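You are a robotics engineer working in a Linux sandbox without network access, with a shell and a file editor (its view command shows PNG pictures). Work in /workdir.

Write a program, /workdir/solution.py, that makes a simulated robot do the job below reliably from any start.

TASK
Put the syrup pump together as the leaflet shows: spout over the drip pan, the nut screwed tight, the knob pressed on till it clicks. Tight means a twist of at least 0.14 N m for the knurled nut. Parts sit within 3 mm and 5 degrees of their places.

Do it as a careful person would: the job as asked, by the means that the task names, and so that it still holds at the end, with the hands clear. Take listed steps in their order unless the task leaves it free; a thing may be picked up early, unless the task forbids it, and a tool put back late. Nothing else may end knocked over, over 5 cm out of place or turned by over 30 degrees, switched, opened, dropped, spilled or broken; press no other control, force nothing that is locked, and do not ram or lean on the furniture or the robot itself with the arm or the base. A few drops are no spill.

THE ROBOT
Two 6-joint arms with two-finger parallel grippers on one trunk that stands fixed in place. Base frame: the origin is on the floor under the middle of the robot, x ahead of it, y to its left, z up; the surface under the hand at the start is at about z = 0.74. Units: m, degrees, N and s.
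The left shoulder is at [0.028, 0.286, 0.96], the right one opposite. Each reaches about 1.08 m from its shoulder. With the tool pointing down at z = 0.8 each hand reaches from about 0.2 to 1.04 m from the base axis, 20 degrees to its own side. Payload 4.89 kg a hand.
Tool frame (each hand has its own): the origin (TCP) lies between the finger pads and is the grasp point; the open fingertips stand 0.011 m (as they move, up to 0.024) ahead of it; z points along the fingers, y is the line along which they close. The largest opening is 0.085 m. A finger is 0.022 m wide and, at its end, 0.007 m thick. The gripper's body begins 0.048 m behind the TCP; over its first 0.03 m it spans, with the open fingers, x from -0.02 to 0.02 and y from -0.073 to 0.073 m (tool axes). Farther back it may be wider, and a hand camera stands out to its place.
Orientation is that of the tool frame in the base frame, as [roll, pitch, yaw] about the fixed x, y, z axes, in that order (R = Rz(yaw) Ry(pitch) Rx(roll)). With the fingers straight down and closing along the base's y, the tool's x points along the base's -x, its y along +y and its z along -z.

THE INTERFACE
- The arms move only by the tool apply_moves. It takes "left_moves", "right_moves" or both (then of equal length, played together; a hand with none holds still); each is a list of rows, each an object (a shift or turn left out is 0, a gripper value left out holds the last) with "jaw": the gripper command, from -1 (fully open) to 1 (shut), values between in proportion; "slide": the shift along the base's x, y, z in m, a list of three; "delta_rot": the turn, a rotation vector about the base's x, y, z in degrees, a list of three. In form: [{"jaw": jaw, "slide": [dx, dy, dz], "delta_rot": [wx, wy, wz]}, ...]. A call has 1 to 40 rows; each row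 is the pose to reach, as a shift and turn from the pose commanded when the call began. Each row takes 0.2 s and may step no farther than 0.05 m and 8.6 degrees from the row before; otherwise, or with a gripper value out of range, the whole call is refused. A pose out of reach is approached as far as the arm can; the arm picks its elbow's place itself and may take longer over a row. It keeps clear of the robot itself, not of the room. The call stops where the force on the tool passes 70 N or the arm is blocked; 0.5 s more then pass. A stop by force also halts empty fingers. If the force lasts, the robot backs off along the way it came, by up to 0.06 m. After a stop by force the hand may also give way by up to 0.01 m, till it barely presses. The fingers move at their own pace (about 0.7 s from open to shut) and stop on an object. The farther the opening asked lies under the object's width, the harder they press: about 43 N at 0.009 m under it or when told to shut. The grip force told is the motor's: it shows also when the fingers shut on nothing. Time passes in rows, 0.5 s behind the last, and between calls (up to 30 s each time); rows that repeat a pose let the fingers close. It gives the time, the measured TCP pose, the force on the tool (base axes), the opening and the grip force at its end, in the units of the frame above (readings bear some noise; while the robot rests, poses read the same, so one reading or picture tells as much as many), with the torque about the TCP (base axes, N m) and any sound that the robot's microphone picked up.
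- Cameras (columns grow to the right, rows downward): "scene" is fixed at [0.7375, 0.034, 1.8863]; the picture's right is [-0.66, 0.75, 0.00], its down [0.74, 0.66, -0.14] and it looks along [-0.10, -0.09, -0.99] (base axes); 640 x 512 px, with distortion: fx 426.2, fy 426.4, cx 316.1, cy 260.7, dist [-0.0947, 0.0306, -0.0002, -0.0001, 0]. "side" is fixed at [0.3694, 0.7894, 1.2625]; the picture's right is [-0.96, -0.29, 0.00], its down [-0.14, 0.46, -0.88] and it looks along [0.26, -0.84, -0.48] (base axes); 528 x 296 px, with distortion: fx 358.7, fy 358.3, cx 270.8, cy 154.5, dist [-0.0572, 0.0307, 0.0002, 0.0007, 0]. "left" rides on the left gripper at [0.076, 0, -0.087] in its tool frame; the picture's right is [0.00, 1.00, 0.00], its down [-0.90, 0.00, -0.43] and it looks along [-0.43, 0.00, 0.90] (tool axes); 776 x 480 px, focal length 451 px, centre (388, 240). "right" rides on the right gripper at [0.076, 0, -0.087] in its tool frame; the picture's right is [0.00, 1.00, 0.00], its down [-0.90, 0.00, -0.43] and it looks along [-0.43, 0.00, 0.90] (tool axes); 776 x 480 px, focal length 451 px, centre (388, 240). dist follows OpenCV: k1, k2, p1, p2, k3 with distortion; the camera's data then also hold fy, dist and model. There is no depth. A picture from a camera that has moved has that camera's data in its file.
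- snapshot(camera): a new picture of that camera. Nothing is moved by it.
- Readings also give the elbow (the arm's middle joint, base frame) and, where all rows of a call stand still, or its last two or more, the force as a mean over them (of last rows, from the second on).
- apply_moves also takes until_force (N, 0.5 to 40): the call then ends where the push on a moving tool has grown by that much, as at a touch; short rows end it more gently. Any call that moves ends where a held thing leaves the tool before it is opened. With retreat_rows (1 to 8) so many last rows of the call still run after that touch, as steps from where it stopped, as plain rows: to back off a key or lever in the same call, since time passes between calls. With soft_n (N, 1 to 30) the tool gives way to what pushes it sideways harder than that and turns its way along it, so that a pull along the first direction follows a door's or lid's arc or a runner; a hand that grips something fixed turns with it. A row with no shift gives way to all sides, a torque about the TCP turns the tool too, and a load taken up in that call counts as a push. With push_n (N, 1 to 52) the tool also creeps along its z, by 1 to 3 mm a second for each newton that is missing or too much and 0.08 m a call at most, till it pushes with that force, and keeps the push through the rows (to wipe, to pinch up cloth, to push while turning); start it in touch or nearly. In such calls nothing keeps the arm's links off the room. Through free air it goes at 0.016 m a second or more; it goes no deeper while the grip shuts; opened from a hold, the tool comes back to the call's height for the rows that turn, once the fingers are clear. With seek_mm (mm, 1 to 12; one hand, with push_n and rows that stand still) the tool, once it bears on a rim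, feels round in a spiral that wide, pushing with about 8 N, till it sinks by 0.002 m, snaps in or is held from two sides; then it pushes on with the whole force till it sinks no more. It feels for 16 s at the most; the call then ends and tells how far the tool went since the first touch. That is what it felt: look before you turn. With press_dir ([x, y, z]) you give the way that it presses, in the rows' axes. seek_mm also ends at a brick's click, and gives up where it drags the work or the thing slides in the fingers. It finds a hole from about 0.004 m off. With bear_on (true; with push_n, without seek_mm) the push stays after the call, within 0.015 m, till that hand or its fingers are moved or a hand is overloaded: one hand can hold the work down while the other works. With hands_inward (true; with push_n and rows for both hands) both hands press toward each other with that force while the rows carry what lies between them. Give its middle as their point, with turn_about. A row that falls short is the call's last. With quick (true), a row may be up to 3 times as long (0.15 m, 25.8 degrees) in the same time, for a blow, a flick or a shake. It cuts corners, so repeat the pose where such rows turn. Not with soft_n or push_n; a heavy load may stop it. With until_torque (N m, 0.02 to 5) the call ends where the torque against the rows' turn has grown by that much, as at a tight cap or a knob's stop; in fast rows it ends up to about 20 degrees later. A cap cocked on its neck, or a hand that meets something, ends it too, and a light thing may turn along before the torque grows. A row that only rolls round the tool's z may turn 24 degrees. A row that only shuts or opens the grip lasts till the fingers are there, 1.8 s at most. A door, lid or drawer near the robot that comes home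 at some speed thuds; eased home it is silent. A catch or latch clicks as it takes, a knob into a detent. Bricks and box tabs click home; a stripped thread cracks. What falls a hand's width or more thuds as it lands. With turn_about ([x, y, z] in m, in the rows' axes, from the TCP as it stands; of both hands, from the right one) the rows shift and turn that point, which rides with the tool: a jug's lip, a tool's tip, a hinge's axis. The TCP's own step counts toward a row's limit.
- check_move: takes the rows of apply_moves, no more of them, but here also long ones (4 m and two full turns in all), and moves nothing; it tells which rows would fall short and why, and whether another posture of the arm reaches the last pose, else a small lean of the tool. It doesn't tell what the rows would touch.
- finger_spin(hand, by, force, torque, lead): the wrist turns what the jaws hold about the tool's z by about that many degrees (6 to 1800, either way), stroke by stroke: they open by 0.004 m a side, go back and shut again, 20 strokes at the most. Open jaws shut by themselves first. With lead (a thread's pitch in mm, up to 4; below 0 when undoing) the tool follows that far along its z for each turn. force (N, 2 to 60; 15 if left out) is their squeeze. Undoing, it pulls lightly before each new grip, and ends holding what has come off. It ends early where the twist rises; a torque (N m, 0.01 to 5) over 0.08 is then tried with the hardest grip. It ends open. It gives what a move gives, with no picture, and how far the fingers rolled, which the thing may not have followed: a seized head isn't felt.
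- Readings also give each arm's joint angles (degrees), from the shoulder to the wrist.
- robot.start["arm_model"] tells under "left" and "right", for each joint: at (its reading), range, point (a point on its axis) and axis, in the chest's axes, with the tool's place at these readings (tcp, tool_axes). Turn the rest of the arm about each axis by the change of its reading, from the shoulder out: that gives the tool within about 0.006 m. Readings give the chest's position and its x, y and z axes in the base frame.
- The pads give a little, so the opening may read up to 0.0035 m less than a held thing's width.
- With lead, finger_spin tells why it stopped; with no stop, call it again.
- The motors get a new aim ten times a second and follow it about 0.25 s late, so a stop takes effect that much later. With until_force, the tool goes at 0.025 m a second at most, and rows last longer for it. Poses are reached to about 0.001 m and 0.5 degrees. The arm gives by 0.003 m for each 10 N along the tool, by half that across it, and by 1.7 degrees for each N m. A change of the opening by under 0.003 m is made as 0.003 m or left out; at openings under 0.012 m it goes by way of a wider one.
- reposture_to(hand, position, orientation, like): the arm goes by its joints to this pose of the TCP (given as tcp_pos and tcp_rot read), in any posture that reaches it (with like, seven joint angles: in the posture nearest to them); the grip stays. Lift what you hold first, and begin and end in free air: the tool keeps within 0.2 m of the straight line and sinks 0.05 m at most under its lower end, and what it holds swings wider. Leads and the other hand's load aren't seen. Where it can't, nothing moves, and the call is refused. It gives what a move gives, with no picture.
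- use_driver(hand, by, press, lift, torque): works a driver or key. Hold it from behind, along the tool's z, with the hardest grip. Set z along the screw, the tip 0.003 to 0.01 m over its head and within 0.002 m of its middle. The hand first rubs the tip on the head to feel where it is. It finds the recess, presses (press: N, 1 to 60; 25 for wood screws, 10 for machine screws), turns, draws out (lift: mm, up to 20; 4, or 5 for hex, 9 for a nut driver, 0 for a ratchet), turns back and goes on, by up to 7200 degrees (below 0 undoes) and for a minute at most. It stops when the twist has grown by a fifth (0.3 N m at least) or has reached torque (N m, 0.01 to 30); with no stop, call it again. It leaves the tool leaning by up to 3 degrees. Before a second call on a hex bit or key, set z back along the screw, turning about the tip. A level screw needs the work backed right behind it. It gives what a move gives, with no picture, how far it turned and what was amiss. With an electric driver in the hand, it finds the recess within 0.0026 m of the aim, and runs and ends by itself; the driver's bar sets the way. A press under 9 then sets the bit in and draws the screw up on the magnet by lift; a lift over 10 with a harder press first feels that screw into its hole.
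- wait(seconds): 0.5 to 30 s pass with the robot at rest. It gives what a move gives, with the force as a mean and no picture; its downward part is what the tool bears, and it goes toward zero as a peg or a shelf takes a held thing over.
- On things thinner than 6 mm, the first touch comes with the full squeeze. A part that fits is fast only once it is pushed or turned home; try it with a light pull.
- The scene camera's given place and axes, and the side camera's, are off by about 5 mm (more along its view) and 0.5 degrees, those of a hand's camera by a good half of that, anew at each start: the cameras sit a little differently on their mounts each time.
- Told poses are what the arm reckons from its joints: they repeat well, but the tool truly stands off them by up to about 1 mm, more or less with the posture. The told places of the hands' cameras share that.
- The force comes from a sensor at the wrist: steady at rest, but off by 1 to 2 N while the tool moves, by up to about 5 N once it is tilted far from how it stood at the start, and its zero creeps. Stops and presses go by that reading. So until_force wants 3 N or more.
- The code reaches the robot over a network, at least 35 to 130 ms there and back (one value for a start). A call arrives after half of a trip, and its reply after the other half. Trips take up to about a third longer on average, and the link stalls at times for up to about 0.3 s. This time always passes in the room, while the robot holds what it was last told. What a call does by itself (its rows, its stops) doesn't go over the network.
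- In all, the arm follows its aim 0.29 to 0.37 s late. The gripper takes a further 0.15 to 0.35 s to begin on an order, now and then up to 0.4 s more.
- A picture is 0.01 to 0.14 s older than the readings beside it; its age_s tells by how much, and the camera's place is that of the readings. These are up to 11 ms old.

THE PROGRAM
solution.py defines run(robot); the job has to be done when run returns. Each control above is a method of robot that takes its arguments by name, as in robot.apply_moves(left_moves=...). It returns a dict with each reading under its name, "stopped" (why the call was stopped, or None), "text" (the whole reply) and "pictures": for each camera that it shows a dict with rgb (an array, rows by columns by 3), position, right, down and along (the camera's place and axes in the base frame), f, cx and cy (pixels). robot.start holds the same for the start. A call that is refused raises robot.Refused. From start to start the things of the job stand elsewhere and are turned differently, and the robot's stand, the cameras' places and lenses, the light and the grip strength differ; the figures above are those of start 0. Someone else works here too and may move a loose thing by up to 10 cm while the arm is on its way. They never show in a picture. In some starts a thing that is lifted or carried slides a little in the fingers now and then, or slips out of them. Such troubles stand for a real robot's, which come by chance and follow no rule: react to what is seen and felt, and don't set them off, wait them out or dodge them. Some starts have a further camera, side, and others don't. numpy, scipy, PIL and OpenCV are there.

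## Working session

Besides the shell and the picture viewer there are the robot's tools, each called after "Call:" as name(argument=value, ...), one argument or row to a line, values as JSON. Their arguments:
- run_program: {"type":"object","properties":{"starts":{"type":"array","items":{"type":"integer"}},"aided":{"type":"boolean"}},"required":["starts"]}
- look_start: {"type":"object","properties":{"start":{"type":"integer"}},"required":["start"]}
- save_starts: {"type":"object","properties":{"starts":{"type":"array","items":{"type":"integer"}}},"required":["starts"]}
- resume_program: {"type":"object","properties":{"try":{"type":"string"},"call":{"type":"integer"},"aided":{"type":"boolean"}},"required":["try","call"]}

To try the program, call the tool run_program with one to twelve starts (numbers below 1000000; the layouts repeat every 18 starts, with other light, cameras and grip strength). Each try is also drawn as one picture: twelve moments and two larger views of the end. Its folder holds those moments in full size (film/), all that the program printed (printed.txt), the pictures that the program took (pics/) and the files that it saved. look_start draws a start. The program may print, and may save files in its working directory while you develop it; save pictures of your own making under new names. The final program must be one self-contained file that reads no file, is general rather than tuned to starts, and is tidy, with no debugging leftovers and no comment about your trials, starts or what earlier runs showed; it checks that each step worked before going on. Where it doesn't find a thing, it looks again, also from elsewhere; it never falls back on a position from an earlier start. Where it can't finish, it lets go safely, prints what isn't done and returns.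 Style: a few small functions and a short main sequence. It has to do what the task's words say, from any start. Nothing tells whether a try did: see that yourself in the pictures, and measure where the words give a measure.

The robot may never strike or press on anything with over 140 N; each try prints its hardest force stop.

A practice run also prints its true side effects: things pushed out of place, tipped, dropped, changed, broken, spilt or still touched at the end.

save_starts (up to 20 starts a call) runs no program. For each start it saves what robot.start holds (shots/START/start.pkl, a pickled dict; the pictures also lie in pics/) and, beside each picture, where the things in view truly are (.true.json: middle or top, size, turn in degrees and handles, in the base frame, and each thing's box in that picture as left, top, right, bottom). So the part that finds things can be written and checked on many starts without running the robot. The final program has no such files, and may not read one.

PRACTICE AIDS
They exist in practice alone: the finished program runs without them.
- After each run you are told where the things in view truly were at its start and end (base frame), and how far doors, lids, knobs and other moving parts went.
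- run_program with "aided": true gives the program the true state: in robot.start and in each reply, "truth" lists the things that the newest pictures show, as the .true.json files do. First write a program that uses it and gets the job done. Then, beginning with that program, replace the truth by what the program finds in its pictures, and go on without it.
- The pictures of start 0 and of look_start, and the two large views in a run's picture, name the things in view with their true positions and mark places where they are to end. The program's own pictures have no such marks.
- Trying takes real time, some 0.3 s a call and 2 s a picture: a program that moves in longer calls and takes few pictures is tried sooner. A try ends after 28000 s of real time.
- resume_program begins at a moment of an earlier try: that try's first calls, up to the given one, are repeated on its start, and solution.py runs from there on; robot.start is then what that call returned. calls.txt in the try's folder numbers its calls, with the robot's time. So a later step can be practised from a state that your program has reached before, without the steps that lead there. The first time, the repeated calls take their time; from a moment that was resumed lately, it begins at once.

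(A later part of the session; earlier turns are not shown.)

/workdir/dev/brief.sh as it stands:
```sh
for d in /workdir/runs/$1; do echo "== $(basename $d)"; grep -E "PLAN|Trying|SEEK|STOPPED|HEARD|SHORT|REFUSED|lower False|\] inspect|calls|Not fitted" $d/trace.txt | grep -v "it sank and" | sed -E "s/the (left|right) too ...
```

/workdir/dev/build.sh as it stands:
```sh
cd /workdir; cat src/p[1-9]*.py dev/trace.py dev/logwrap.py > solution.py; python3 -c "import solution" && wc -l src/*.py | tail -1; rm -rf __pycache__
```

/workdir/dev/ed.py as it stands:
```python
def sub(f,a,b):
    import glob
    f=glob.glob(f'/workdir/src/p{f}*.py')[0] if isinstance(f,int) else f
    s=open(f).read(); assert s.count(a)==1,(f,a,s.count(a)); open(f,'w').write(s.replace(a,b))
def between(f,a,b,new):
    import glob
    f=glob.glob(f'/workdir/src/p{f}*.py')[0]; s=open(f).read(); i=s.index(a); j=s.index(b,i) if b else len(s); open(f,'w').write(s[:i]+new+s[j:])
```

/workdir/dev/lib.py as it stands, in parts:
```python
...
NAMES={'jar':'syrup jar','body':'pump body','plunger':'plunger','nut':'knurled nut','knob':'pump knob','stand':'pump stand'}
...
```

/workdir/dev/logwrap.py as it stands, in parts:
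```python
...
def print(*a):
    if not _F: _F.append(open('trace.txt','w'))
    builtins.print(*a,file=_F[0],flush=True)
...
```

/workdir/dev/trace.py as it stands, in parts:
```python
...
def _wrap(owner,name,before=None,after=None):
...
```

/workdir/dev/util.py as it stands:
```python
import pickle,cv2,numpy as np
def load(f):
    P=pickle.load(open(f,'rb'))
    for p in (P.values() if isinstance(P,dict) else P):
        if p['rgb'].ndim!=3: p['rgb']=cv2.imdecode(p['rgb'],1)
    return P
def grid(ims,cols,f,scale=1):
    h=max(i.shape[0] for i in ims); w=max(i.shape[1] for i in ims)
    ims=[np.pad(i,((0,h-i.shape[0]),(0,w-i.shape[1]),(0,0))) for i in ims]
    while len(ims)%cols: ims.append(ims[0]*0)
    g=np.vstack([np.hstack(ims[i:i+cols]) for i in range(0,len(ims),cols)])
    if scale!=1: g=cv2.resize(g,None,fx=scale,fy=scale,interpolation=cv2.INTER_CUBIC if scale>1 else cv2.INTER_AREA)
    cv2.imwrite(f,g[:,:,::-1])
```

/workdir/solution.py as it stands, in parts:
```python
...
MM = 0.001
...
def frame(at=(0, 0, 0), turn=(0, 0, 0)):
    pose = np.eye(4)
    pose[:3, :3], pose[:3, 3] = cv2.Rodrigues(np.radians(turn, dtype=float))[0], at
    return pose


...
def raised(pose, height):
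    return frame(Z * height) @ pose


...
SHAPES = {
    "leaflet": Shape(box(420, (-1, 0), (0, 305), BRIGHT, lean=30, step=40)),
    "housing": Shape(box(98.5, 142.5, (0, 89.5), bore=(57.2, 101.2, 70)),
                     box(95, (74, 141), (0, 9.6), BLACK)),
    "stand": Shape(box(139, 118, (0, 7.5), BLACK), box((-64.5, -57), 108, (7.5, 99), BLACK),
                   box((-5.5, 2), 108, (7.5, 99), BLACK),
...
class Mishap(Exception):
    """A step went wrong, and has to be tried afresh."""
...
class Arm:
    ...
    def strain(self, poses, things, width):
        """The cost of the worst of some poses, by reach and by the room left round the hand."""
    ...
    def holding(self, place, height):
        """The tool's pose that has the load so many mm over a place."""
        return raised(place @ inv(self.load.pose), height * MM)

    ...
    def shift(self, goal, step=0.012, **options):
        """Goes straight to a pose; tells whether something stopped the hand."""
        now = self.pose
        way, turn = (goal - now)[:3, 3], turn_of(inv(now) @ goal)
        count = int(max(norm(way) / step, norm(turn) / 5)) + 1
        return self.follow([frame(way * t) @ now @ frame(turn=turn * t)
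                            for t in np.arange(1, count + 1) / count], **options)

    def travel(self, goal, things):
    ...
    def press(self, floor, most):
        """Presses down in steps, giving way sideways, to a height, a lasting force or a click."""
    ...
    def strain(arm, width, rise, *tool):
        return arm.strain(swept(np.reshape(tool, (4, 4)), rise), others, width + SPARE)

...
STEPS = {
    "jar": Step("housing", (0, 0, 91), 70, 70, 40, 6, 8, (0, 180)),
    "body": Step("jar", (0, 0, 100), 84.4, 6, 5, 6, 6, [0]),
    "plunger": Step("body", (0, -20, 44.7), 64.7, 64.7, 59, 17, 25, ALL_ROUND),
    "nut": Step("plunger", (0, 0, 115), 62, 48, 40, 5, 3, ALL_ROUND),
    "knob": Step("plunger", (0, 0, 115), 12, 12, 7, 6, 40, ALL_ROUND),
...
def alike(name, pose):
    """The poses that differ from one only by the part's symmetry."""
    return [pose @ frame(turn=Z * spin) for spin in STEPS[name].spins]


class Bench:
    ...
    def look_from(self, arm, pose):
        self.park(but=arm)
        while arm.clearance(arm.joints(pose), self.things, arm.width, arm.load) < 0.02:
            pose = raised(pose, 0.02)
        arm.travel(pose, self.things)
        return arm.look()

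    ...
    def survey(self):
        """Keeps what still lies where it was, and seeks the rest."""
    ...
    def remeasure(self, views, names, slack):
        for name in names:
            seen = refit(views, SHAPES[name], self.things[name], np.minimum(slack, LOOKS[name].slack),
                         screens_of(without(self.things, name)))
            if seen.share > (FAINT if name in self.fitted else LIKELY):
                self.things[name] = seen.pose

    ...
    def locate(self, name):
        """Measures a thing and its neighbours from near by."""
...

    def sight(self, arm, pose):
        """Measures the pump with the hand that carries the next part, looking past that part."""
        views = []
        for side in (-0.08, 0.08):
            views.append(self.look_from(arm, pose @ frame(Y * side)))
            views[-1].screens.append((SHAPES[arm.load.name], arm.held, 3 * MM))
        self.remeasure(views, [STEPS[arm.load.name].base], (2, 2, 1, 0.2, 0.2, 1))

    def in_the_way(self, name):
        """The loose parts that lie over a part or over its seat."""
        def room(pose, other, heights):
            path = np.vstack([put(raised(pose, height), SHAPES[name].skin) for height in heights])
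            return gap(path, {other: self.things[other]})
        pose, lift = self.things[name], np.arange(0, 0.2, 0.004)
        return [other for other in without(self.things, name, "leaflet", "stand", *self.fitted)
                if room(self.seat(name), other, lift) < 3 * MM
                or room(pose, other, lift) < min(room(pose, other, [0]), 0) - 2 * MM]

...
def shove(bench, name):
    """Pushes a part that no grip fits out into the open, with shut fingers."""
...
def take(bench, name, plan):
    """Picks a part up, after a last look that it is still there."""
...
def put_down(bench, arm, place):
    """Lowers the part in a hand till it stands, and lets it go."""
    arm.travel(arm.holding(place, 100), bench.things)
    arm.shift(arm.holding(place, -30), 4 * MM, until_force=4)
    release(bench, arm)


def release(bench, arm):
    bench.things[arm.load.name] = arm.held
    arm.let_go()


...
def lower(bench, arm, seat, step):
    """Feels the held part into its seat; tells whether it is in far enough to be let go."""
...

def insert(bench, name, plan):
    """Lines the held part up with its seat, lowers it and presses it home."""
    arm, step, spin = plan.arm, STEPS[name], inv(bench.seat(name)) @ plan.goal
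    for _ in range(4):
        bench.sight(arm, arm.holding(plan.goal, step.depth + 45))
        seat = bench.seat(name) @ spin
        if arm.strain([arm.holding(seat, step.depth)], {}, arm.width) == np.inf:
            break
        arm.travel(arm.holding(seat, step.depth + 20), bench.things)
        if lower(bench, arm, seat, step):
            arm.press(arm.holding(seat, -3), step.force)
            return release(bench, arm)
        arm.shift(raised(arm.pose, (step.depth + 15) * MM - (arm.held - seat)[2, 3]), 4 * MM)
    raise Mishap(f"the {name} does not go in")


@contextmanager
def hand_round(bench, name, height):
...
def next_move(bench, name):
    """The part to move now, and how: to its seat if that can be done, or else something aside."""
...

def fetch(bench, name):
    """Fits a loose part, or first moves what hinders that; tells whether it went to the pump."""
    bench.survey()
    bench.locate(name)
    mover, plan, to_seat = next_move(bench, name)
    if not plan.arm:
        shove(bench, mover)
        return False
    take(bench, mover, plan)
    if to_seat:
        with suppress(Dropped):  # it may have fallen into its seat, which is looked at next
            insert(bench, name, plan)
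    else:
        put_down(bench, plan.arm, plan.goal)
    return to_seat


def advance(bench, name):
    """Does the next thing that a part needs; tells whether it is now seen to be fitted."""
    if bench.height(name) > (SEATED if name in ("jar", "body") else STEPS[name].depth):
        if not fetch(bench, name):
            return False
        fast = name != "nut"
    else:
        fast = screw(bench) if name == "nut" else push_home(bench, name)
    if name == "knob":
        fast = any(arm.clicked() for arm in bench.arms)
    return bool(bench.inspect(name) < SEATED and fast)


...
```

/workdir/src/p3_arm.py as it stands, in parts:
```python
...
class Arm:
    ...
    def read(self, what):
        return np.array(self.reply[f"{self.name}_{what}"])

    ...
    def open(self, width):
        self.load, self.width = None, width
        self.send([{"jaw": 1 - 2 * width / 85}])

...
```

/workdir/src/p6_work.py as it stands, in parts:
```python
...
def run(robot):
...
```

```bash
cd /workdir; cat dev/t_drop.py; echo ----; cat dev/lib.py; echo ----; cat dev/fault.py; echo ---; cat dev/trace.py; ls runs | sed 's/_start.*//' | sort | uniq -c | tr '\n' ' '; ls runs/*/log.pkl | wc -l
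```

```text
"""random dropped poses: can the planner recover?"""
exec(open('/workdir/dev/lib.py').read())
class R: pass
FALLS={'jar':[(0,0),(90,0),(90,90),(180,0)],'body':[(79,0),(79,180)],'plunger':[(90,0)],'nut':[(0,0),(180,0),(90,0)],'knob':[(0,0),(58,0),(180,0)]}
tl=lambda T:np.degrees(np.arccos(np.clip(T[2,2],-1,1)))
def job(a):
    n,k=a; rng=np.random.default_rng(k); i=I[k%len(I)]
    r=R(); r.start=pickle.load(open(f'shots/{i}/start.pkl','rb')); b=Bench(r); b.things=pickle.load(open(f'dev/th{i}.pkl','rb')); b.fitted=['housing']
    b.scene=View(snaps(loadlog([x for x in glob.glob('runs/01[23]_*') if int(x[-2:])%18==i][0][5:]))[2][3]); b.locate=lambda n:None
    for m in STEPS:
        if m==n: break
        b.things[m]=b.seat(m); b.fitted.append(m)
    p0,p1=under(n,b.things[n]),under(n,b.seat(n)); tilt,spin=FALLS[n][k%len(FALLS[n])]
    while 1:
        spot=p0+(p1-p0)*rng.uniform(0,1)+np.r_[rng.normal(size=2)*.06,0]
        T=resting(SHAPES[n],turns([rng.uniform(0,360)],[tilt],[spin])[0],spot)
        if gap(put(T,SHAPES[n].skin),without(b.things,n))<0: T=raised(T,.0098)
        if min(gap(put(raised(T,h),SHAPES[n].skin),without(b.things,n)) for h in np.arange(0,.3,.01))>0: break
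    b.things[n]=T; o=f'{n} k{k} L{i} tilt {tilt}/{spin} at {(spot[:2]*1000).round()} gap {gap(put(T,SHAPES[n].skin),without(b.things,n))*1000:.0f}:'; t=time.time(); ok=False
    for _ in range(5):
        try: m,p,s=next_move(b,n)
        except Mishap: o+=" NONE"; break
        if not p.arm: o+=" SHOVE"; break
        o+=f" [{m if m!=n else ''} {p.cost:.0f} {p.arm.name[0]} w{p.width} lean {180-tl(b.things[m]@p.grip):.0f}/{180-tl(p.goal@p.grip):.0f} -> {'SEAT' if s else round(tl(p.goal))}]"
        if s: ok=True; break
        T=p.goal; t2=round(tl(T))
        if m in('nut','knob','plunger'):
            if m=='knob' and 58<t2<90: t2=58
            T=resting(SHAPES[m],turns([np.degrees(np.arctan2(T[1,2],T[0,2]))*(t2%180>0)],[t2])[0],under(m,T))
        b.things[m]=T
    print(('ok  ' if ok else 'FAIL'),o,f'{time.time()-t:.0f}s',flush=True); return ok
I=[int(f[6:-4]) for f in sorted(glob.glob('dev/th*.pkl'))][:13]
for n in sys.argv[1].split(','):
    t=time.time(); print(n,len(grips(n)),'grips',round(time.time()-t),'s',flush=True)
    K=range(int(sys.argv[2])) if len(sys.argv)==3 else map(int,sys.argv[3:])
    r=Pool(2).map(job,[(n,k) for k in K],1); print(n,sum(r),'/',len(r),flush=True)
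----
import sys,glob,time,json,os; sys.path.insert(0,'/workdir/dev')
from util import *
for _f in sorted(glob.glob('/workdir/src/p[1-9]*.py')): exec(compile(open(_f).read(),_f,'exec'))
np.set_printoptions(suppress=True,precision=3,linewidth=170)
def draw(view,items,crop=None,size=600):
    P=[view.outline(s,T)[1] for s,T in items]
    if crop is None: lo=np.zeros(2,int); hi=np.array(view.rgb.shape[1::-1])
    else:
        a=np.vstack(P); lo=np.maximum(a.min(0)-crop,0).astype(int); hi=(a.max(0)+crop).astype(int)
    s=size/max(hi-lo); im=cv2.resize(view.rgb[lo[1]:hi[1],lo[0]:hi[0]],None,fx=s,fy=s,interpolation=2)
    for k,p in enumerate(P):
        for u in p: cv2.circle(im,tuple(int(c) for c in np.round(((u-lo+.5)*s-.5)*16)),10,[(0,255,0),(255,0,255),(0,255,255),(255,255,0)][k%4],-1,cv2.LINE_AA,4)
    return im
def label(im,t): cv2.putText(im,str(t),(5,22),0,.7,(255,60,60),2); return im
def truth(i): return {t['name']:t for t in json.load(open(glob.glob(f'/workdir/shots/{i%18}/pics/*scene*.true.json')[0]))['things']}
def desc(T): return f"{np.round(T[:3,3]*1000,1)} yaw {np.degrees(np.arctan2(T[1,0],T[0,0])):.1f} tilt {np.degrees(np.arccos(np.clip(T[2,2],-1,1))):.1f}"
NAMES={'jar':'syrup jar','body':'pump body','plunger':'plunger','nut':'knurled nut','knob':'pump knob','stand':'pump stand'}
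def loadlog(run):
    d=glob.glob(f'/workdir/runs/{run}')[0]; L=pickle.load(open(d+'/log.pkl','rb'))
    for l in L:
        for p in l[2]['pictures'].values(): p['rgb']=cv2.imdecode(p['rgb'],1)
    return L
def snaps(L): return [(i,l[3],n,p) for i,l in enumerate(L) if l[0]=='snapshot' for n,p in l[2]['pictures'].items()]
def tool_of(r,h):
    return frame(r[h+'_tcp_pos'],Rotation.from_euler('xyz',r[h+'_tcp_rot'],degrees=True).as_rotvec(degrees=True))
def six(T): return np.r_[T[:3,3]*1000,turn_of(T)].round(2)
def logged(runs,name,pick=lambda tag,nv:True):
    """(run, call, tag, views, pose, guess, share, truth) of logged fits"""
    for run in sorted(sum([glob.glob('/workdir/runs/'+r) for r in runs],[])):
        if not os.path.exists(run+'/fits.pkl'): continue
        L=pickle.load(open(run+'/log.pkl','rb')); F=pickle.load(open(run+'/fits.pkl','rb'))
        for (n,calls),sc,sh,T,poses,g in F:
            if n==name and pick(L[calls[-1]][3],len(calls)):
                V=[]
                for c,p in zip(calls,poses):
                    (h,pic),=L[c][2]['pictures'].items(); v=View(dict(pic,rgb=cv2.imdecode(pic['rgb'],1))); v.pose=p
                    r=L[c-1][2]; v.tool=tool_of(r,h); v.screens.append((hand_shape(round(r[h+'_gripper_width']*1000),False),v.tool,.0015)); V.append(v)
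                tr={t['name']:t for t in L[calls[-1]][2].get('truth') or []}.get(NAMES.get(n))
                yield os.path.basename(run),calls[-1],L[calls[-1]][3],V,T,g,sh,tr
def views(d,n):
    L=loadlog(d); S=snaps(L); M={h:mount_error(View(L[0][2]['pictures'][h]),tool_of(L[0][2],h)) for h in('left','right')}; V=[]
    for i,t,h,p in S:
        if t==n: w=View(p,M[h]); w.screens.append((hand_shape(85,False),tool_of(L[i-1][2],h),.0015)); V.append(w)
    return V
OLD=[os.path.basename(d) for d in sorted(glob.glob('/workdir/runs/01[23]_*'))]
from multiprocessing import Pool
----


# ---- dev fault injection: open the fingers once during the carry of some parts
DROP=PARTS; _rng=[]
_ft=Arm.follow
def _follow(s,poses,**o):
    if s.load and s.load.name in DROP and TAG[0].startswith('sight'):
        if not _rng: _rng.append(np.random.default_rng(int(s.robot.start['pictures']['scene']['rgb'].sum())))
        DROP.remove(s.load.name); now=s.pose
        d=np.array([norm((p-now)[:2,3]) for p in poses]); k=int(np.argmax(d>=_rng[0].uniform(0.1,1)*d[-1]))
        _ft(s,poses[:max(k-3,0)]); now=s.pose
        rows=[{"slide": (p - now)[:3, 3].tolist(), "delta_rot": turn_of(p @ inv(now)).tolist(),"jaw":1-2*(s.width+16)/85} for p in poses[max(k-3,0):k+1]]
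        s.robot.apply_moves(**{s.name+'_moves':rows+rows[-1:]*3}); _p('PLAN DROPPED',s.load.name,(put(poses[k]@s.load.pose,SHAPES[s.load.name].middle)*1000).round())
        s.shut(); poses=poses[k:]
    return _ft(s,poses,**o)
Arm.follow=_follow
for _n in list(STEPS)[list(STEPS).index(DROP[-1])+1:][:1]:
    def _stop(b,n,_n=_n):
        if n==_n: raise _Abort()
    _wrap(G,'advance',before=_stop)
---


# ---- dev tracing
FITS=[]; TR={}
_N={'jar':'syrup jar','body':'pump body','plunger':'plunger','nut':'knurled nut','knob':'pump knob','stand':'pump stand'}
def _tl(T): return np.degrees(np.arccos(np.clip(T[2,2],-1,1)))
def _d(n,T):
    t=TR.get(_N.get(n)); c=put(T,SHAPES[n].middle)
    return f"{n} {np.round(c*1000,1)} yaw {np.degrees(np.arctan2(T[1,0],T[0,0])):.1f} tilt {_tl(T):.1f}"+(f" ERR {np.round((c-t['centre'])*1000,1)} yaw {t['yaw']} tilt {t['tilt']}" if t else '')
def _p(*a): print(f"[{len(LOG)-1} {BOT.last['clock']:.0f}s]",*a)
def _wrap(owner,name,before=None,after=None):
    f=owner[name] if isinstance(owner,dict) else getattr(owner,name)
    def g(*a,**k):
        old=TAG[0]; TAG[0]=name+' '+' '.join(x for x in a if isinstance(x,str))
        if before: before(*a)
        try: r=f(*a,**k)
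        finally: TAG[0]=old
        if after: after(r,*a)
        return r
    if isinstance(owner,dict): owner[name]=g
    else: setattr(owner,name,g)
_vi=View.__init__
def _vinit(s,*a,**k): _vi(s,*a,**k); s.call=len(LOG)-1
View.__init__=_vinit
def _name(shape): return next(n for n in SHAPES if SHAPES[n] is shape)
def _refit(m,views,shape,guess,*a):
    n=_name(shape); key=(n,[v.call for v in views]); rec=(key,m.score,m.share,m.pose,[v.pose for v in views],guess)
    if FITS and FITS[-1][0]==key and len(views)<3:
        if m.score>FITS[-1][1]: FITS[-1]=rec
    else: FITS.append(rec)
_shown=[0]
def _show(tag):
    def f(r,*a):
        for key,sc,sh,T,_,g in FITS[_shown[0]:]: _p(' ',tag,f'{sc:.1f} sh {sh:.2f} moved {norm((T-g)[:3,3])*1000:.1f}mm {norm(turn_of(inv(g)@T)):.1f}d',_d(key[0],T))
        _shown[0]=len(FITS)
        if isinstance(r,float) and tag=='inspect': _p(tag,a[1:],'->',round(r,1))
    return f
G=globals()
_wrap(G,'refit',after=_refit)
for _n in('locate','inspect','sight'): _wrap(Bench,_n,after=_show(_n))
_wrap(Arm,'check_load',before=lambda *a:_show('pre')(None),after=_show('load'))
def _plan(r,b,name):
    m,p,s=r
    if not p.arm: return _p('PLAN SHOVE',m)
    t=b.things[m]@p.grip
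    _p('PLAN',m,'seat' if s else 'ASIDE',f'{p.cost:.1f}',p.arm.name,p.width,(put(p.grip,Z*(fingertip(p.width)-11)*MM)*1000).round(),f'lean {180-_tl(t):.0f} {180-_tl(p.goal@p.grip):.0f}')
_wrap(G,'next_move',after=_plan)
def _st(a): return f"tcp {np.round(a.pose[:3,3]*1000,1)} F {a.read('ft_force')} M {a.read('moment')} w {a.read('gripper_width')}"
_n0=[0]
def _pb(a,fl,m): _n0[:]=len(LOG),a.pose
def _pa(r,a,fl,m):
    pk=max((l[2][a.name+'_ft_force'] for l in LOG[_n0[0]:]),key=lambda f:f[2])
    _p(f'  press {m}N steps {len(LOG)-_n0[0]} over floor {(_n0[1]-fl)[2,3]*1000:.1f} -> {(a.pose-fl)[2,3]*1000:.1f} side {((a.pose-_n0[1])[:2,3]*1000).round(1)} peak {pk} end {a.wrench.round(2)}')
_wrap(Arm,'press',before=_pb,after=_pa)
_wrap(G,'lower',after=lambda r,b,a,seat,st:_p('  lower',r,((a.held-seat)[:3,3]*1000).round(1)))
_wrap(G,'stroke',after=lambda r,a,*k:_p('  stroke',r,_st(a),(TR.get('knurled nut') or {}).get('centre')))
np.set_printoptions(suppress=True)
      1 002       1 003       1 004       1 005       1 006       1 007       1 008       1 009       1 010       1 011       2 012      12 013       1 014       1 015       1 016       3 017       1 018       1 019       1 020       1 021       1 022       1 023       6 024      12 025       6 026      10 027      12 028      12 029 66
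```

```bash
cd /workdir; sed -n '186,200p;258,280p' runs/029_start96/calls.txt | tr '\n' ';'; python3 - <<'E'
from PIL import Image
ns=['195_right','208_scene','211_right','219_right','227_scene','239_right','251_scene','268_left','279_scene']
W=Image.new('RGB',(1500,1080))
for i,n in enumerate(ns):
    im=Image.open(f'/workdir/runs/029_start96/pics/{n}.png').convert('RGB'); im.thumbnail((500,360)); W.paste(im,(i%3*500,i//3*360))
W.save('/tmp/m.png')
E
```

```text
186 419.7 s wait;187 419.8 s snapshot;188 445.3 s apply_moves;189 447.8 s apply_moves;190 448.9 s wait;191 449.0 s snapshot;192 450.5 s apply_moves;193 453.8 s apply_moves;194 455.1 s apply_moves;195 456.2 s apply_moves;196 457.6 s apply_moves;197 462.4 s apply_moves;198 465.1 s apply_moves;199 465.2 s snapshot;200 471.7 s apply_moves;258 642.3 s wait;259 642.4 s snapshot;260 645.2 s apply_moves;261 646.3 s wait;262 646.4 s snapshot;263 652.5 s apply_moves;264 655.8 s apply_moves;265 656.9 s wait;266 657.0 s snapshot;267 659.0 s apply_moves;268 660.0 s wait;269 660.1 s snapshot;270 691.6 s apply_moves;271 692.7 s wait;272 692.8 s snapshot;273 694.6 s apply_moves;274 695.6 s wait;275 695.7 s snapshot;276 729.2 s apply_moves;277 732.3 s apply_moves;278 733.4 s wait;279 733.5 s snapshot;280 736.3 s apply_moves;
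```

View /tmp/m.png

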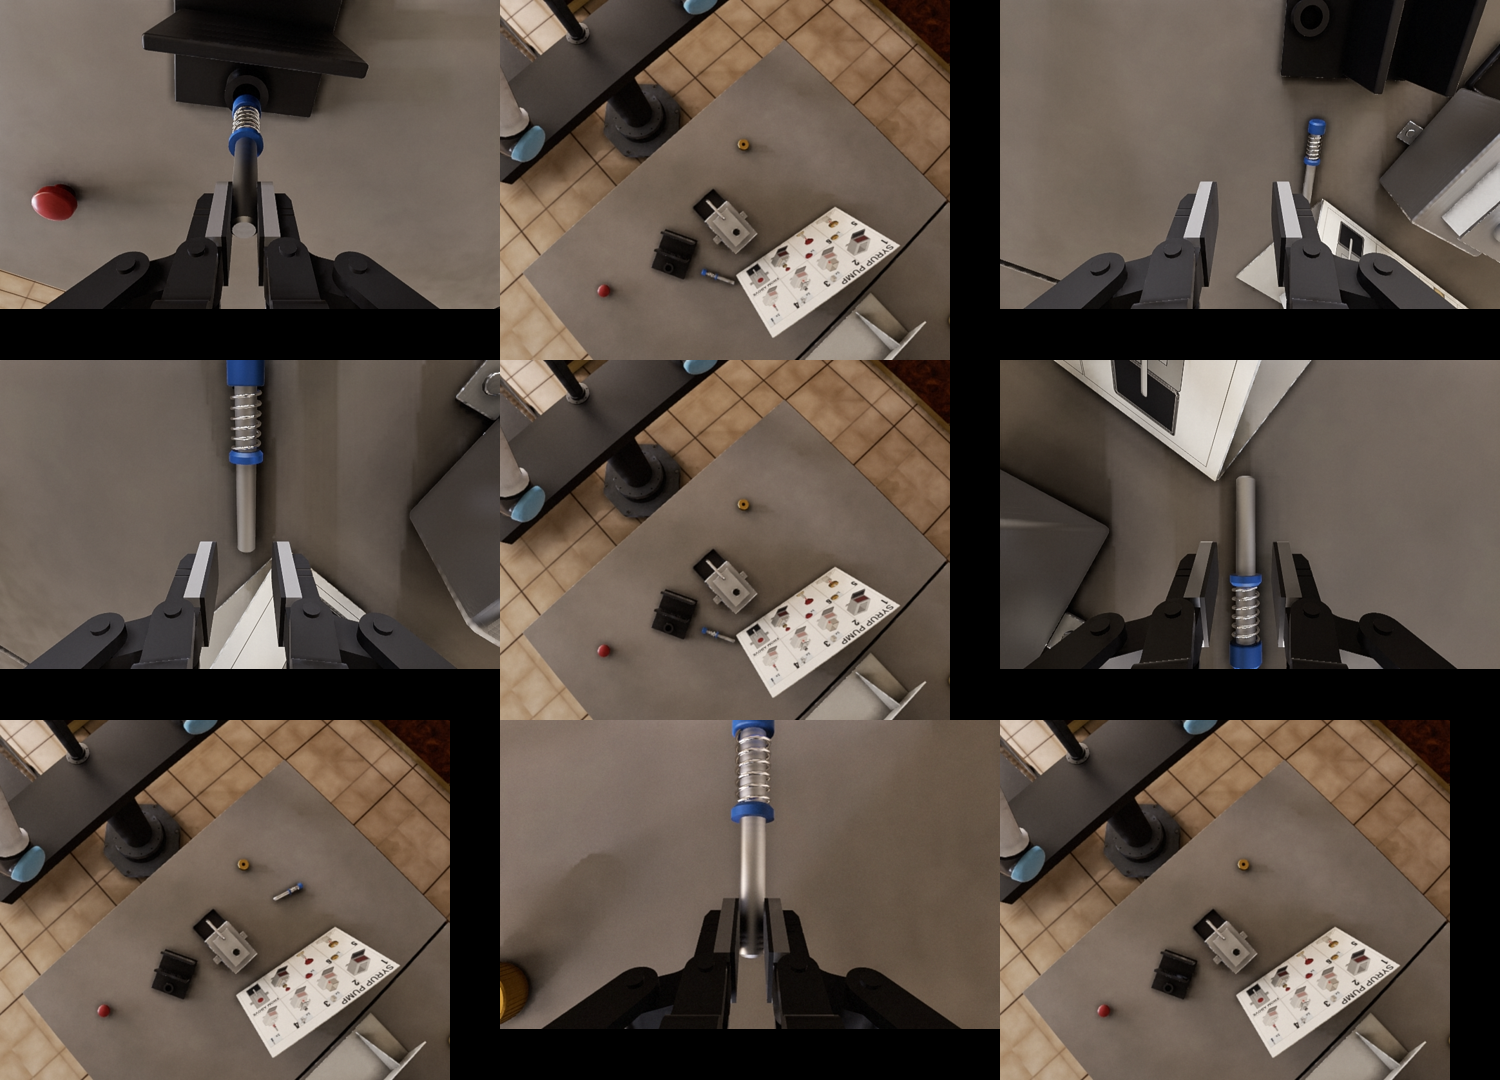

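```bash
cd /workdir; cat > dev/t_roll.py <<'E'
exec(open('/workdir/dev/lib.py').read())
for d in sorted(glob.glob('runs/0*/log.pkl')):
    L=pickle.load(open(d,'rb')); run=d.split('/')[1]
    TR=[{t['name']:t for t in l[2].get('truth') or []} for l in L]
    for i,l in enumerate(L):
        st=str(l[2].get('stopped'))
        rows=l[1].get('left_moves') or l[1].get('right_moves') or []
        inj=len(rows)>3 and all('jaw' in r and 'slide' in r for r in rows)
        if 'left the tool' in st or inj:
            h='left' if 'left_moves' in l[1] else 'right'
            w=[x[2][h+'_gripper_width'] for x in L[:i] if h+'_gripper_width' in x[2]][-1]*1000
            n='plunger' if 8<w<20 else 'nut' if 34<w<37.6 else 'knob' if 37.6<=w<41 else None
            if not n: continue
            p=np.array(l[2][h+'_tcp_pos'])
            after=[t[NAMES[n]] for k,t in enumerate(TR) if k>i and L[k][0]=='snapshot' and 'scene' in L[k][2]['pictures'] and NAMES[n] in t][:1]
            before=[t for t in TR[:i] if 'syrup jar' in t][-1:]
            if not before: continue
            j=np.array(before[0]['syrup jar']['centre']); s=np.array([t['pump stand']['centre'] for t in TR[:i] if 'pump stand' in t][-1])
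            a=after[0] if after else None
            print(n.ljust(7),'inj ' if inj else 'real',run[:3]+run[-3:],i,l[3][:10].ljust(10),'h',round((p[2]-.74)*1000),'from jar',((p-j)[:2]*1000).round(),'stand',round(norm((p-s)[:2])*1000),'->',(f"{norm((a['centre']-p)[:2])*1000:.0f} z {a['centre'][2]:.3f} tilt {a['tilt']}" if a else 'GONE'))
E
OMP_NUM_THREADS=1 python3 dev/t_roll.py | sort
```

```text
knob    inj  026t73 524 sight      h 283 from jar [25. 14.] stand 226 -> 137 z 0.754 tilt 0
knob    inj  026t79 488 sight      h 163 from jar [  23. -242.] stand 80 -> 196 z 0.754 tilt 180
knob    inj  026t84 337 sight      h 290 from jar [-26. -69.] stand 168 -> 232 z 0.754 tilt 0
knob    inj  026t87 370 sight      h 277 from jar [-53.  52.] stand 238 -> 433 z 0.754 tilt 0
knob    inj  026t87 496 sight      h 234 from jar [115. -99.] stand 107 -> 101 z 0.757 tilt 57
knob    inj  028t72 800 sight      h 221 from jar [  20. -190.] stand 19 -> 1177 z 0.020 tilt 90
knob    inj  028t74 455 sight      h 157 from jar [  48. -339.] stand 207 -> 127 z 0.754 tilt 180
knob    inj  028t75 414 sight      h 287 from jar [-10. -42.] stand 138 -> 234 z 0.754 tilt 0
knob    inj  028t76 586 sight      h 236 from jar [ 79. 148.] stand 341 -> 504 z 0.754 tilt 0
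knob    inj  028t76 735 sight      h 247 from jar [  63. -120.] stand 91 -> 75 z 0.762 tilt 180
knob    inj  028t78 686 sight      h 282 from jar [-0.  2.] stand 216 -> 480 z 0.754 tilt 0
knob    inj  028t80 554 sight      h 172 from jar [  20. -204.] stand 51 -> 131 z 0.754 tilt 180
knob    inj  028t81 345 sight      h 286 from jar [-41.  57.] stand 239 -> 348 z 0.754 tilt 0
knob    inj  028t81 627 sight      h 210 from jar [ -24. -148.] stand 63 -> 95 z 0.754 tilt 180
knob    inj  028t82 367 sight      h 254 from jar [-51.  30.] stand 243 -> 336 z 0.754 tilt 0
knob    inj  028t82 499 sight      h 179 from jar [ -57. -255.] stand 155 -> 258 z 0.754 tilt 180
knob    inj  028t86 493 sight      h 197 from jar [  88. -176.] stand 101 -> 166 z 0.754 tilt 180
knob    inj  028t88 503 sight      h 213 from jar [-121.  -62.] stand 268 -> 21 z 0.757 tilt 57
knob    real 024t43 432 sight      h 255 from jar [  86. -189.] stand 25 -> 148 z 0.757 tilt 57
knob    real 024t51 543 sight      h 260 from jar [ 96. -96.] stand 95 -> 100 z 0.754 tilt 180
knob    real 026t79 539 sight      h 77 from jar [ -97. -424.] stand 298 -> 152 z 0.754 tilt 180
knob    real 028t85 547 sight      h 268 from jar [-2. 86.] stand 256 -> 436 z 0.754 tilt 0
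knob    real 028t89 349 sight      h 113 from jar [  8. 184.] stand 361 -> 503 z 0.754 tilt 0
knob    real 028t89 397            h 80 from jar [-107.  241.] stand 439 -> 555 z 0.754 tilt 0
knob    real 028t89 535 sight      h 154 from jar [ -39. -287.] stand 131 -> 106 z 0.760 tilt 90
knob    real 028t89 561 sight      h 187 from jar [  27. -197.] stand 21 -> 2655 z 0.020 tilt 90
nut     inj  026t73 401 sight      h 227 from jar [39. 89.] stand 298 -> 22 z 0.749 tilt 0
nut     inj  026t79 366 sight      h 274 from jar [56. 93.] stand 268 -> 26 z 0.749 tilt 0
nut     inj  028t72 679 sight      h 276 from jar [-4. 40.] stand 250 -> 64 z 0.749 tilt 0
nut     inj  028t74 330 sight      h 261 from jar [ 42. 107.] stand 295 -> 64 z 0.749 tilt 0
nut     inj  028t80 435 sight      h 222 from jar [ 58. 114.] stand 296 -> 52 z 0.749 tilt 0
nut     inj  028t85 520 sight      h 102 from jar [ 77. 276.] stand 425 -> 22 z 0.749 tilt 0
nut     inj  028t86 355 sight      h 193 from jar [ 48. 145.] stand 265 -> 57 z 0.749 tilt 0
nut     real 025t57 242            h 55 from jar [  2. 347.] stand 515 -> 13 z 0.749 tilt 0
nut     real 028t85 499            h 70 from jar [ 88. 295.] stand 444 -> 13 z 0.749 tilt 0
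nut     real 028t88 363 sight      h 109 from jar [ 51. 319.] stand 434 -> 102 z 0.749 tilt 0
nut     real 028t88 387            h 49 from jar [-39. 366.] stand 506 -> 2 z 0.749 tilt 0
nut     real 028t89 376            h 52 from jar [ 26. 204.] stand 380 -> 25 z 0.749 tilt 180
plunger inj  026t73 295 sight      h 298 from jar [  32. -115.] stand 101 -> 119 z 0.758 tilt 90
plunger inj  026t79 224 sight      h 314 from jar [-32. -62.] stand 149 -> 232 z 0.750 tilt 90
plunger inj  026t84 245 sight      h 313 from jar [ 65. -83.] stand 125 -> 35 z 0.797 tilt 0
plunger inj  026t87 273 sight      h 320 from jar [-50.  36.] stand 223 -> 196 z 0.846 tilt 90
plunger inj  028t72 567 sight      h 290 from jar [  62. -139.] stand 83 -> 155 z 0.750 tilt 90
plunger inj  028t74 232 sight      h 295 from jar [-49. -81.] stand 89 -> 193 z 0.752 tilt 88
plunger inj  028t75 246 sight      h 309 from jar [ 52. -90.] stand 142 -> 69 z 0.750 tilt 90
plunger inj  028t76 235 sight      h 309 from jar [  44. -112.] stand 83 -> 254 z 0.750 tilt 90
plunger inj  028t78 574 sight      h 149 from jar [-56. 325.] stand 530 -> 39 z 0.750 tilt 90
plunger inj  028t80 258 sight      h 264 from jar [  26. -132.] stand 63 -> 44 z 0.758 tilt 90
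plunger inj  028t81 248 sight      h 301 from jar [ 57. -55.] stand 118 -> 85 z 0.805 tilt 0
plunger inj  028t82 259 sight      h 305 from jar [-14. -54.] stand 152 -> 107 z 0.750 tilt 90
plunger inj  028t85 287 sight      h 262 from jar [  66. -149.] stand 35 -> 37 z 0.816 tilt 27
plunger inj  028t86 253 sight      h 282 from jar [ 64. -91.] stand 88 -> 30 z 0.750 tilt 90
plunger inj  028t88 258 sight      h 318 from jar [-36. -31.] stand 195 -> 200 z 0.750 tilt 90
plunger inj  028t89 244 sight      h 298 from jar [  12. -146.] stand 36 -> 78 z 0.753 tilt 97
plunger real 017t39 146 sight      h 259 from jar [ -22. -164.] stand 52 -> 137 z 0.750 tilt 90
plunger real 024t37 163 sight      h 230 from jar [  81. -256.] stand 48 -> 38 z 0.806 tilt 11
plunger real 025t60 200 sight      h 324 from jar [ 60. -70.] stand 183 -> 4 z 0.797 tilt 0
plunger real 025t62 302 sight      h 318 from jar [88. 41.] stand 211 -> 74 z 0.750 tilt 90
plunger real 028t75 276            h 262 from jar [-261.  220.] stand 432 -> 150 z 0.750 tilt 90
plunger real 028t75 294            h 65 from jar [-73. 170.] stand 337 -> 41 z 0.750 tilt 90
plunger real 028t75 315 sight      h 318 from jar [-79. 136.] stand 303 -> 72 z 0.750 tilt 90
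plunger real 028t76 462 sight      h 336 from jar [-71. 253.] stand 440 -> 128 z 0.750 tilt 90
plunger real 028t80 341            h 62 from jar [-214. -514.] stand 435 -> 49 z 0.750 tilt 90
plunger real 028t88 284            h 53 from jar [  30. -277.] stand 206 -> 59 z 0.750 tilt 90
```

```bash
cd /workdir; cp -r src /tmp/src_029; cp solution.py /tmp/solution_029.py; python3 - <<'E'
exec(open('dev/ed.py').read())
between(5,'    def sight(self, arm, pose):','    def in_the_way','''    def sight(self, name, plan):
        """Measures a part's seat with the arm that is to fit it, in nearly the same posture."""
        arm, step, views = plan.arm, STEPS[name], []
        pose = raised(plan.goal @ plan.grip, (step.depth + 45) * MM)
        for side in (-0.08, 0.08):
            views.append(self.look_from(arm, pose @ frame(Y * side)))
            if arm.load:
                views[-1].screens.append((SHAPES[name], arm.held, 3 * MM))
        self.remeasure(views, [step.base], (2, 2, 1, 0.2, 0.2, 1))

''')
between(6,'def insert(bench, name, plan):','@contextmanager','''def insert(bench, name, plan):
    """Lines the held part up with its seat, lowers it and presses it home."""
    arm, step = plan.arm, STEPS[name]
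    for _ in range(4):
        seat = min(alike(name, bench.seat(name)), key=lambda pose: norm(pose - plan.goal))
        if arm.strain([arm.holding(seat, step.depth)], {}, arm.width) == np.inf:
            break
        arm.travel(arm.holding(seat, step.depth + 20), bench.things)
        if lower(bench, arm, seat, step):
            arm.press(arm.holding(seat, -3), step.force)
            return release(bench, arm)
        arm.shift(raised(arm.pose, (step.depth + 15) * MM - (arm.held - seat)[2, 3]), 4 * MM)
        bench.sight(name, plan)
    raise Mishap(f"the {name} does not go in")


''')
between(6,'def fetch(bench, name):','def advance','''def fetch(bench, name):
    """Fits a loose part, or first moves what hinders that; tells whether it went to the pump."""
    bench.survey()
    bench.locate(name)
    mover, plan, to_seat = next_move(bench, name)
    if to_seat:
        bench.sight(name, plan)
        take(bench, name, plan)
        try:
            insert(bench, name, plan)
        except Dropped as trouble:
            print("Looking whether it fell into its seat:", trouble)
    elif plan.arm:
        take(bench, mover, plan)
        put_down(bench, plan.arm, plan.goal)
    else:
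        shove(bench, mover)
    return to_seat


''')
sub('dev/fault.py',"TAG[0].startswith('sight')","TAG[0].startswith('insert')")
sub('dev/trace.py',"_wrap(G,'lower',","_wrap(G,'insert')\n_wrap(G,'lower',")
E
sed -i 's/PLAN|Trying/PLAN|Looking|Trying/' dev/brief.sh; sh dev/build.sh
```

```text
 1326 total
```

Call:
run_program(
  starts=[102,103,104,105,106,107,108,109,110,111,112,113],
  aided=true,
)

```text
start 102: the program ran to its end; ended at 816 s after 396 calls; force stops 0; side effects: none; picture: runs/030_start102/film.png
truly, at the start (base frame, m): syrup jar middle [0.738, 0.258, 0.79], turned 55.0 degrees; pump body middle [0.998, 0.052, 0.766], turned 3.0 degrees; plunger middle [0.905, -0.271, 0.805], turned -70.0 degrees; knurled nut middle [0.851, 0.243, 0.749], turned -27.0 degrees; pump knob middle [0.75, -0.316, 0.754], turned 147.0 degrees; pump stand middle [0.889, -0.226, 0.79], turned -70.0 degrees
truly, at the end (base frame, m): syrup jar middle [0.82, -0.02, 0.81], turned 89.0 degrees; pump body middle [0.788, -0.019, 0.841], turned -92.0 degrees; plunger middle [0.839, -0.021, 0.897], turned 19.0 degrees; knurled nut middle [0.839, -0.021, 0.902], turned -116.0 degrees; pump knob middle [0.839, -0.021, 0.957], turned 148.0 degrees
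The pump is put together.

start 103: the program ran to its end; ended at 784 s after 367 calls; force stops 0; side effects: none; picture: runs/030_start103/film.png
truly, at the start (base frame, m): syrup jar middle [0.479, 0.334, 0.79], turned 127.0 degrees; pump body middle [0.597, -0.146, 0.766], turned -156.0 degrees; plunger middle [0.773, -0.167, 0.805], turned -89.0 degrees; knurled nut middle [0.76, 0.326, 0.749], turned 168.0 degrees; pump knob middle [0.47, -0.256, 0.754], turned 128.0 degrees; pump stand middle [0.772, -0.119, 0.79], turned -89.0 degrees
truly, at the end (base frame, m): syrup jar middle [0.671, 0.03, 0.81], turned 90.0 degrees; pump body middle [0.64, 0.031, 0.841], turned -91.0 degrees; plunger middle [0.691, 0.03, 0.897], turned 89.0 degrees; knurled nut middle [0.691, 0.03, 0.902], turned 44.0 degrees; pump knob middle [0.691, 0.03, 0.957], turned -22.0 degrees
The pump is put together.

start 104: the program ran to its end; ended at 766 s after 372 calls; force stops 0; side effects: none; picture: runs/030_start104/film.png
truly, at the start (base frame, m): syrup jar middle [0.803, 0.537, 0.79], turned 53.0 degrees; pump body middle [0.642, 0.119, 0.765], turned -76.0 degrees; plunger middle [0.946, -0.059, 0.805], turned -121.0 degrees; knurled nut middle [0.761, 0.37, 0.749], turned -165.0 degrees; pump knob middle [0.868, -0.245, 0.754], turned -161.0 degrees
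truly, at the end (base frame, m): syrup jar middle [0.819, 0.08, 0.81], turned 90.0 degrees; pump body middle [0.788, 0.081, 0.841], turned -91.0 degrees; plunger middle [0.839, 0.08, 0.897], turned -153.0 degrees; knurled nut middle [0.839, 0.08, 0.902], turned 15.0 degrees; pump knob middle [0.838, 0.08, 0.957], turned -131.0 degrees
The pump is put together.

start 105: the program ran to its end; ended at 1099 s after 523 calls; force stops 0; side effects: none; picture: runs/030_start105/film.png
truly, at the start (base frame, m): syrup jar middle [0.761, 0.296, 0.79], turned -73.0 degrees; pump body middle [0.737, -0.129, 0.821], turned 165.0 degrees; plunger middle [0.805, -0.288, 0.805], turned -90.0 degrees; knurled nut middle [0.557, 0.204, 0.749], turned 64.0 degrees; pump knob middle [0.838, -0.434, 0.754], turned 113.0 degrees; pump stand middle [0.805, -0.24, 0.79], turned -90.0 degrees
truly, at the end (base frame, m): syrup jar middle [0.769, -0.07, 0.81], turned -90.0 degrees; pump body middle [0.738, -0.069, 0.841], turned -91.0 degrees; plunger middle [0.789, -0.07, 0.897], turned -2.0 degrees; knurled nut middle [0.789, -0.07, 0.902], turned -24.0 degrees; pump knob middle [0.789, -0.07, 0.957], turned 54.0 degrees
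The pump is put together.

start 106: the program ran to its end; ended at 923 s after 432 calls; force stops 0; side effects: none; picture: runs/030_start106/film.png
truly, at the start (base frame, m): syrup jar middle [0.748, 0.195, 0.79], turned 84.0 degrees; pump body middle [0.751, -0.307, 0.766], turned -112.0 degrees; plunger middle [0.884, -0.167, 0.805], turned -64.0 degrees; knurled nut middle [0.714, 0.352, 0.749], turned -52.0 degrees; pump knob middle [0.555, -0.112, 0.754], turned -177.0 degrees; pump stand middle [0.863, -0.124, 0.79], turned -64.0 degrees
truly, at the end (base frame, m): syrup jar middle [0.72, -0.02, 0.81], turned 89.0 degrees; pump body middle [0.688, -0.019, 0.841], turned -92.0 degrees; plunger middle [0.739, -0.021, 0.897], turned -166.0 degrees; knurled nut middle [0.739, -0.021, 0.902], turned -113.0 degrees; pump knob middle [0.739, -0.022, 0.957], turned -26.0 degrees
The pump is put together.

start 107: the program ran to its end; ended at 783 s after 378 calls; force stops 0; side effects: none; picture: runs/030_start107/film.png
truly, at the start (base frame, m): syrup jar middle [0.684, 0.315, 0.79], turned 89.0 degrees; pump body middle [0.834, -0.136, 0.807], turned -163.0 degrees; plunger middle [0.755, -0.288, 0.805], turned -90.0 degrees; knurled nut middle [0.71, 0.133, 0.749], turned 30.0 degrees; pump knob middle [0.65, -0.384, 0.754], turned -106.0 degrees; pump stand middle [0.755, -0.24, 0.79], turned -90.0 degrees; leaflet middle [1.043, -0.155, 0.873], turned -89.0 degrees
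truly, at the end (base frame, m): syrup jar middle [0.719, -0.071, 0.81], turned 90.0 degrees; pump body middle [0.688, -0.07, 0.841], turned -91.0 degrees; plunger middle [0.74, -0.071, 0.897], turned -159.0 degrees; knurled nut middle [0.739, -0.071, 0.902], turned -3.0 degrees; pump knob middle [0.74, -0.071, 0.957], turned -75.0 degrees
The pump is put together.

start 108: the program ran to its end; ended at 776 s after 369 calls; force stops 0; side effects: none; picture: runs/030_start108/film.png
truly, at the start (base frame, m): syrup jar middle [0.633, 0.136, 0.79], turned -14.0 degrees; pump body middle [0.712, -0.427, 0.766], turned -15.0 degrees; plunger middle [0.647, -0.256, 0.805], turned -69.0 degrees; knurled nut middle [0.515, 0.292, 0.749], turned 163.0 degrees; pump knob middle [0.411, -0.365, 0.754], turned -57.0 degrees; pump stand middle [0.63, -0.211, 0.79], turned -69.0 degrees
truly, at the end (base frame, m): syrup jar middle [0.62, -0.02, 0.81], turned -91.0 degrees; pump body middle [0.59, -0.019, 0.841], turned -92.0 degrees; plunger middle [0.641, -0.021, 0.897], turned 90.0 degrees; knurled nut middle [0.641, -0.021, 0.902], turned -16.0 degrees; pump knob middle [0.641, -0.021, 0.957], turned -27.0 degrees
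The pump is put together.

start 109: the program ran to its end; ended at 1146 s after 485 calls; force stops 0; side effects: none; picture: runs/030_start109/film.png
truly, at the start (base frame, m): syrup jar middle [0.837, 0.078, 0.79], turned 20.0 degrees; pump body middle [0.703, -0.175, 0.772], turned 167.0 degrees; plunger middle [0.79, -0.173, 0.806], turned -103.0 degrees; knurled nut middle [0.805, 0.188, 0.749], turned -164.0 degrees; pump knob middle [0.801, -0.308, 0.754], turned 17.0 degrees
truly, at the end (base frame, m): syrup jar middle [0.72, 0.08, 0.81], turned -91.0 degrees; pump body middle [0.689, 0.081, 0.841], turned -92.0 degrees; plunger middle [0.741, 0.079, 0.897], turned -72.0 degrees; knurled nut middle [0.74, 0.079, 0.902], turned -47.0 degrees; pump knob middle [0.741, 0.079, 0.957], turned -43.0 degrees
The pump is put together.

start 110: the program ran to its end; ended at 1089 s after 505 calls; force stops 0; side effects: none; picture: runs/030_start110/film.png
truly, at the start (base frame, m): syrup jar middle [0.691, 0.046, 0.79], turned 74.0 degrees; pump body middle [0.881, 0.023, 0.766], turned -177.0 degrees; plunger middle [0.713, -0.334, 0.805], turned -76.0 degrees; knurled nut middle [0.57, 0.175, 0.749], turned 37.0 degrees; pump knob middle [0.642, -0.586, 0.754], turned -123.0 degrees; pump stand middle [0.702, -0.288, 0.79], turned -76.0 degrees
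truly, at the end (base frame, m): syrup jar middle [0.77, -0.12, 0.81], turned 89.0 degrees; pump body middle [0.738, -0.119, 0.841], turned -92.0 degrees; plunger middle [0.789, -0.121, 0.897], turned -136.0 degrees; knurled nut middle [0.789, -0.121, 0.902], turned 101.0 degrees; pump knob middle [0.789, -0.121, 0.957], turned 118.0 degrees
The pump is put together.

start 111: the program ran to its end; ended at 761 s after 373 calls; force stops 0; side effects: none; picture: runs/030_start111/film.png
truly, at the start (base frame, m): syrup jar middle [0.82, 0.186, 0.79], turned 71.0 degrees; pump body middle [0.821, 0.077, 0.766], turned 93.0 degrees; plunger middle [0.761, -0.277, 0.805], turned -71.0 degrees; knurled nut middle [0.826, 0.274, 0.749], turned 115.0 degrees; pump knob middle [0.957, -0.293, 0.754], turned -10.0 degrees; pump stand middle [0.745, -0.232, 0.79], turned -71.0 degrees
truly, at the end (base frame, m): syrup jar middle [0.82, -0.07, 0.81], turned 89.0 degrees; pump body middle [0.79, -0.07, 0.841], turned -91.0 degrees; plunger middle [0.841, -0.071, 0.897], turned 25.0 degrees; knurled nut middle [0.841, -0.071, 0.902], turned 56.0 degrees; pump knob middle [0.841, -0.071, 0.957], turned 18.0 degrees
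The pump is put together.

start 112: the program ran to its end; ended at 838 s after 389 calls; force stops 0; side effects: none; picture: runs/030_start112/film.png
truly, at the start (base frame, m): syrup jar middle [0.743, 0.335, 0.79], turned 133.0 degrees; pump body middle [0.816, 0.225, 0.766], turned 142.0 degrees; plunger middle [0.806, -0.199, 0.805], turned -105.0 degrees; knurled nut middle [0.928, 0.489, 0.749], turned 55.0 degrees; pump knob middle [0.811, -0.318, 0.754], turned -4.0 degrees; pump stand middle [0.818, -0.153, 0.79], turned -105.0 degrees
truly, at the end (base frame, m): syrup jar middle [0.82, 0.03, 0.81], turned 89.0 degrees; pump body middle [0.788, 0.031, 0.841], turned -92.0 degrees; plunger middle [0.84, 0.029, 0.897], turned 14.0 degrees; knurled nut middle [0.839, 0.029, 0.902], turned -131.0 degrees; pump knob middle [0.84, 0.029, 0.957], turned -3.0 degrees
The pump is put together.

start 113: the program ran to its end; ended at 1105 s after 517 calls; force stops 0; side effects: none; picture: runs/030_start113/film.png
truly, at the start (base frame, m): syrup jar middle [0.908, 0.342, 0.79], turned 154.0 degrees; pump body middle [0.817, -0.273, 0.772], turned 63.0 degrees; plunger middle [0.882, -0.204, 0.806], turned -56.0 degrees; knurled nut middle [0.759, 0.211, 0.749], turned -10.0 degrees; pump knob middle [0.826, -0.541, 0.754], turned 18.0 degrees
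truly, at the end (base frame, m): syrup jar middle [0.77, -0.02, 0.81], turned 89.0 degrees; pump body middle [0.739, -0.019, 0.841], turned -91.0 degrees; plunger middle [0.79, -0.02, 0.897], turned -158.0 degrees; knurled nut middle [0.79, -0.02, 0.902], turned 98.0 degrees; pump knob middle [0.79, -0.02, 0.957], turned -132.0 degrees
The pump is put together.
```

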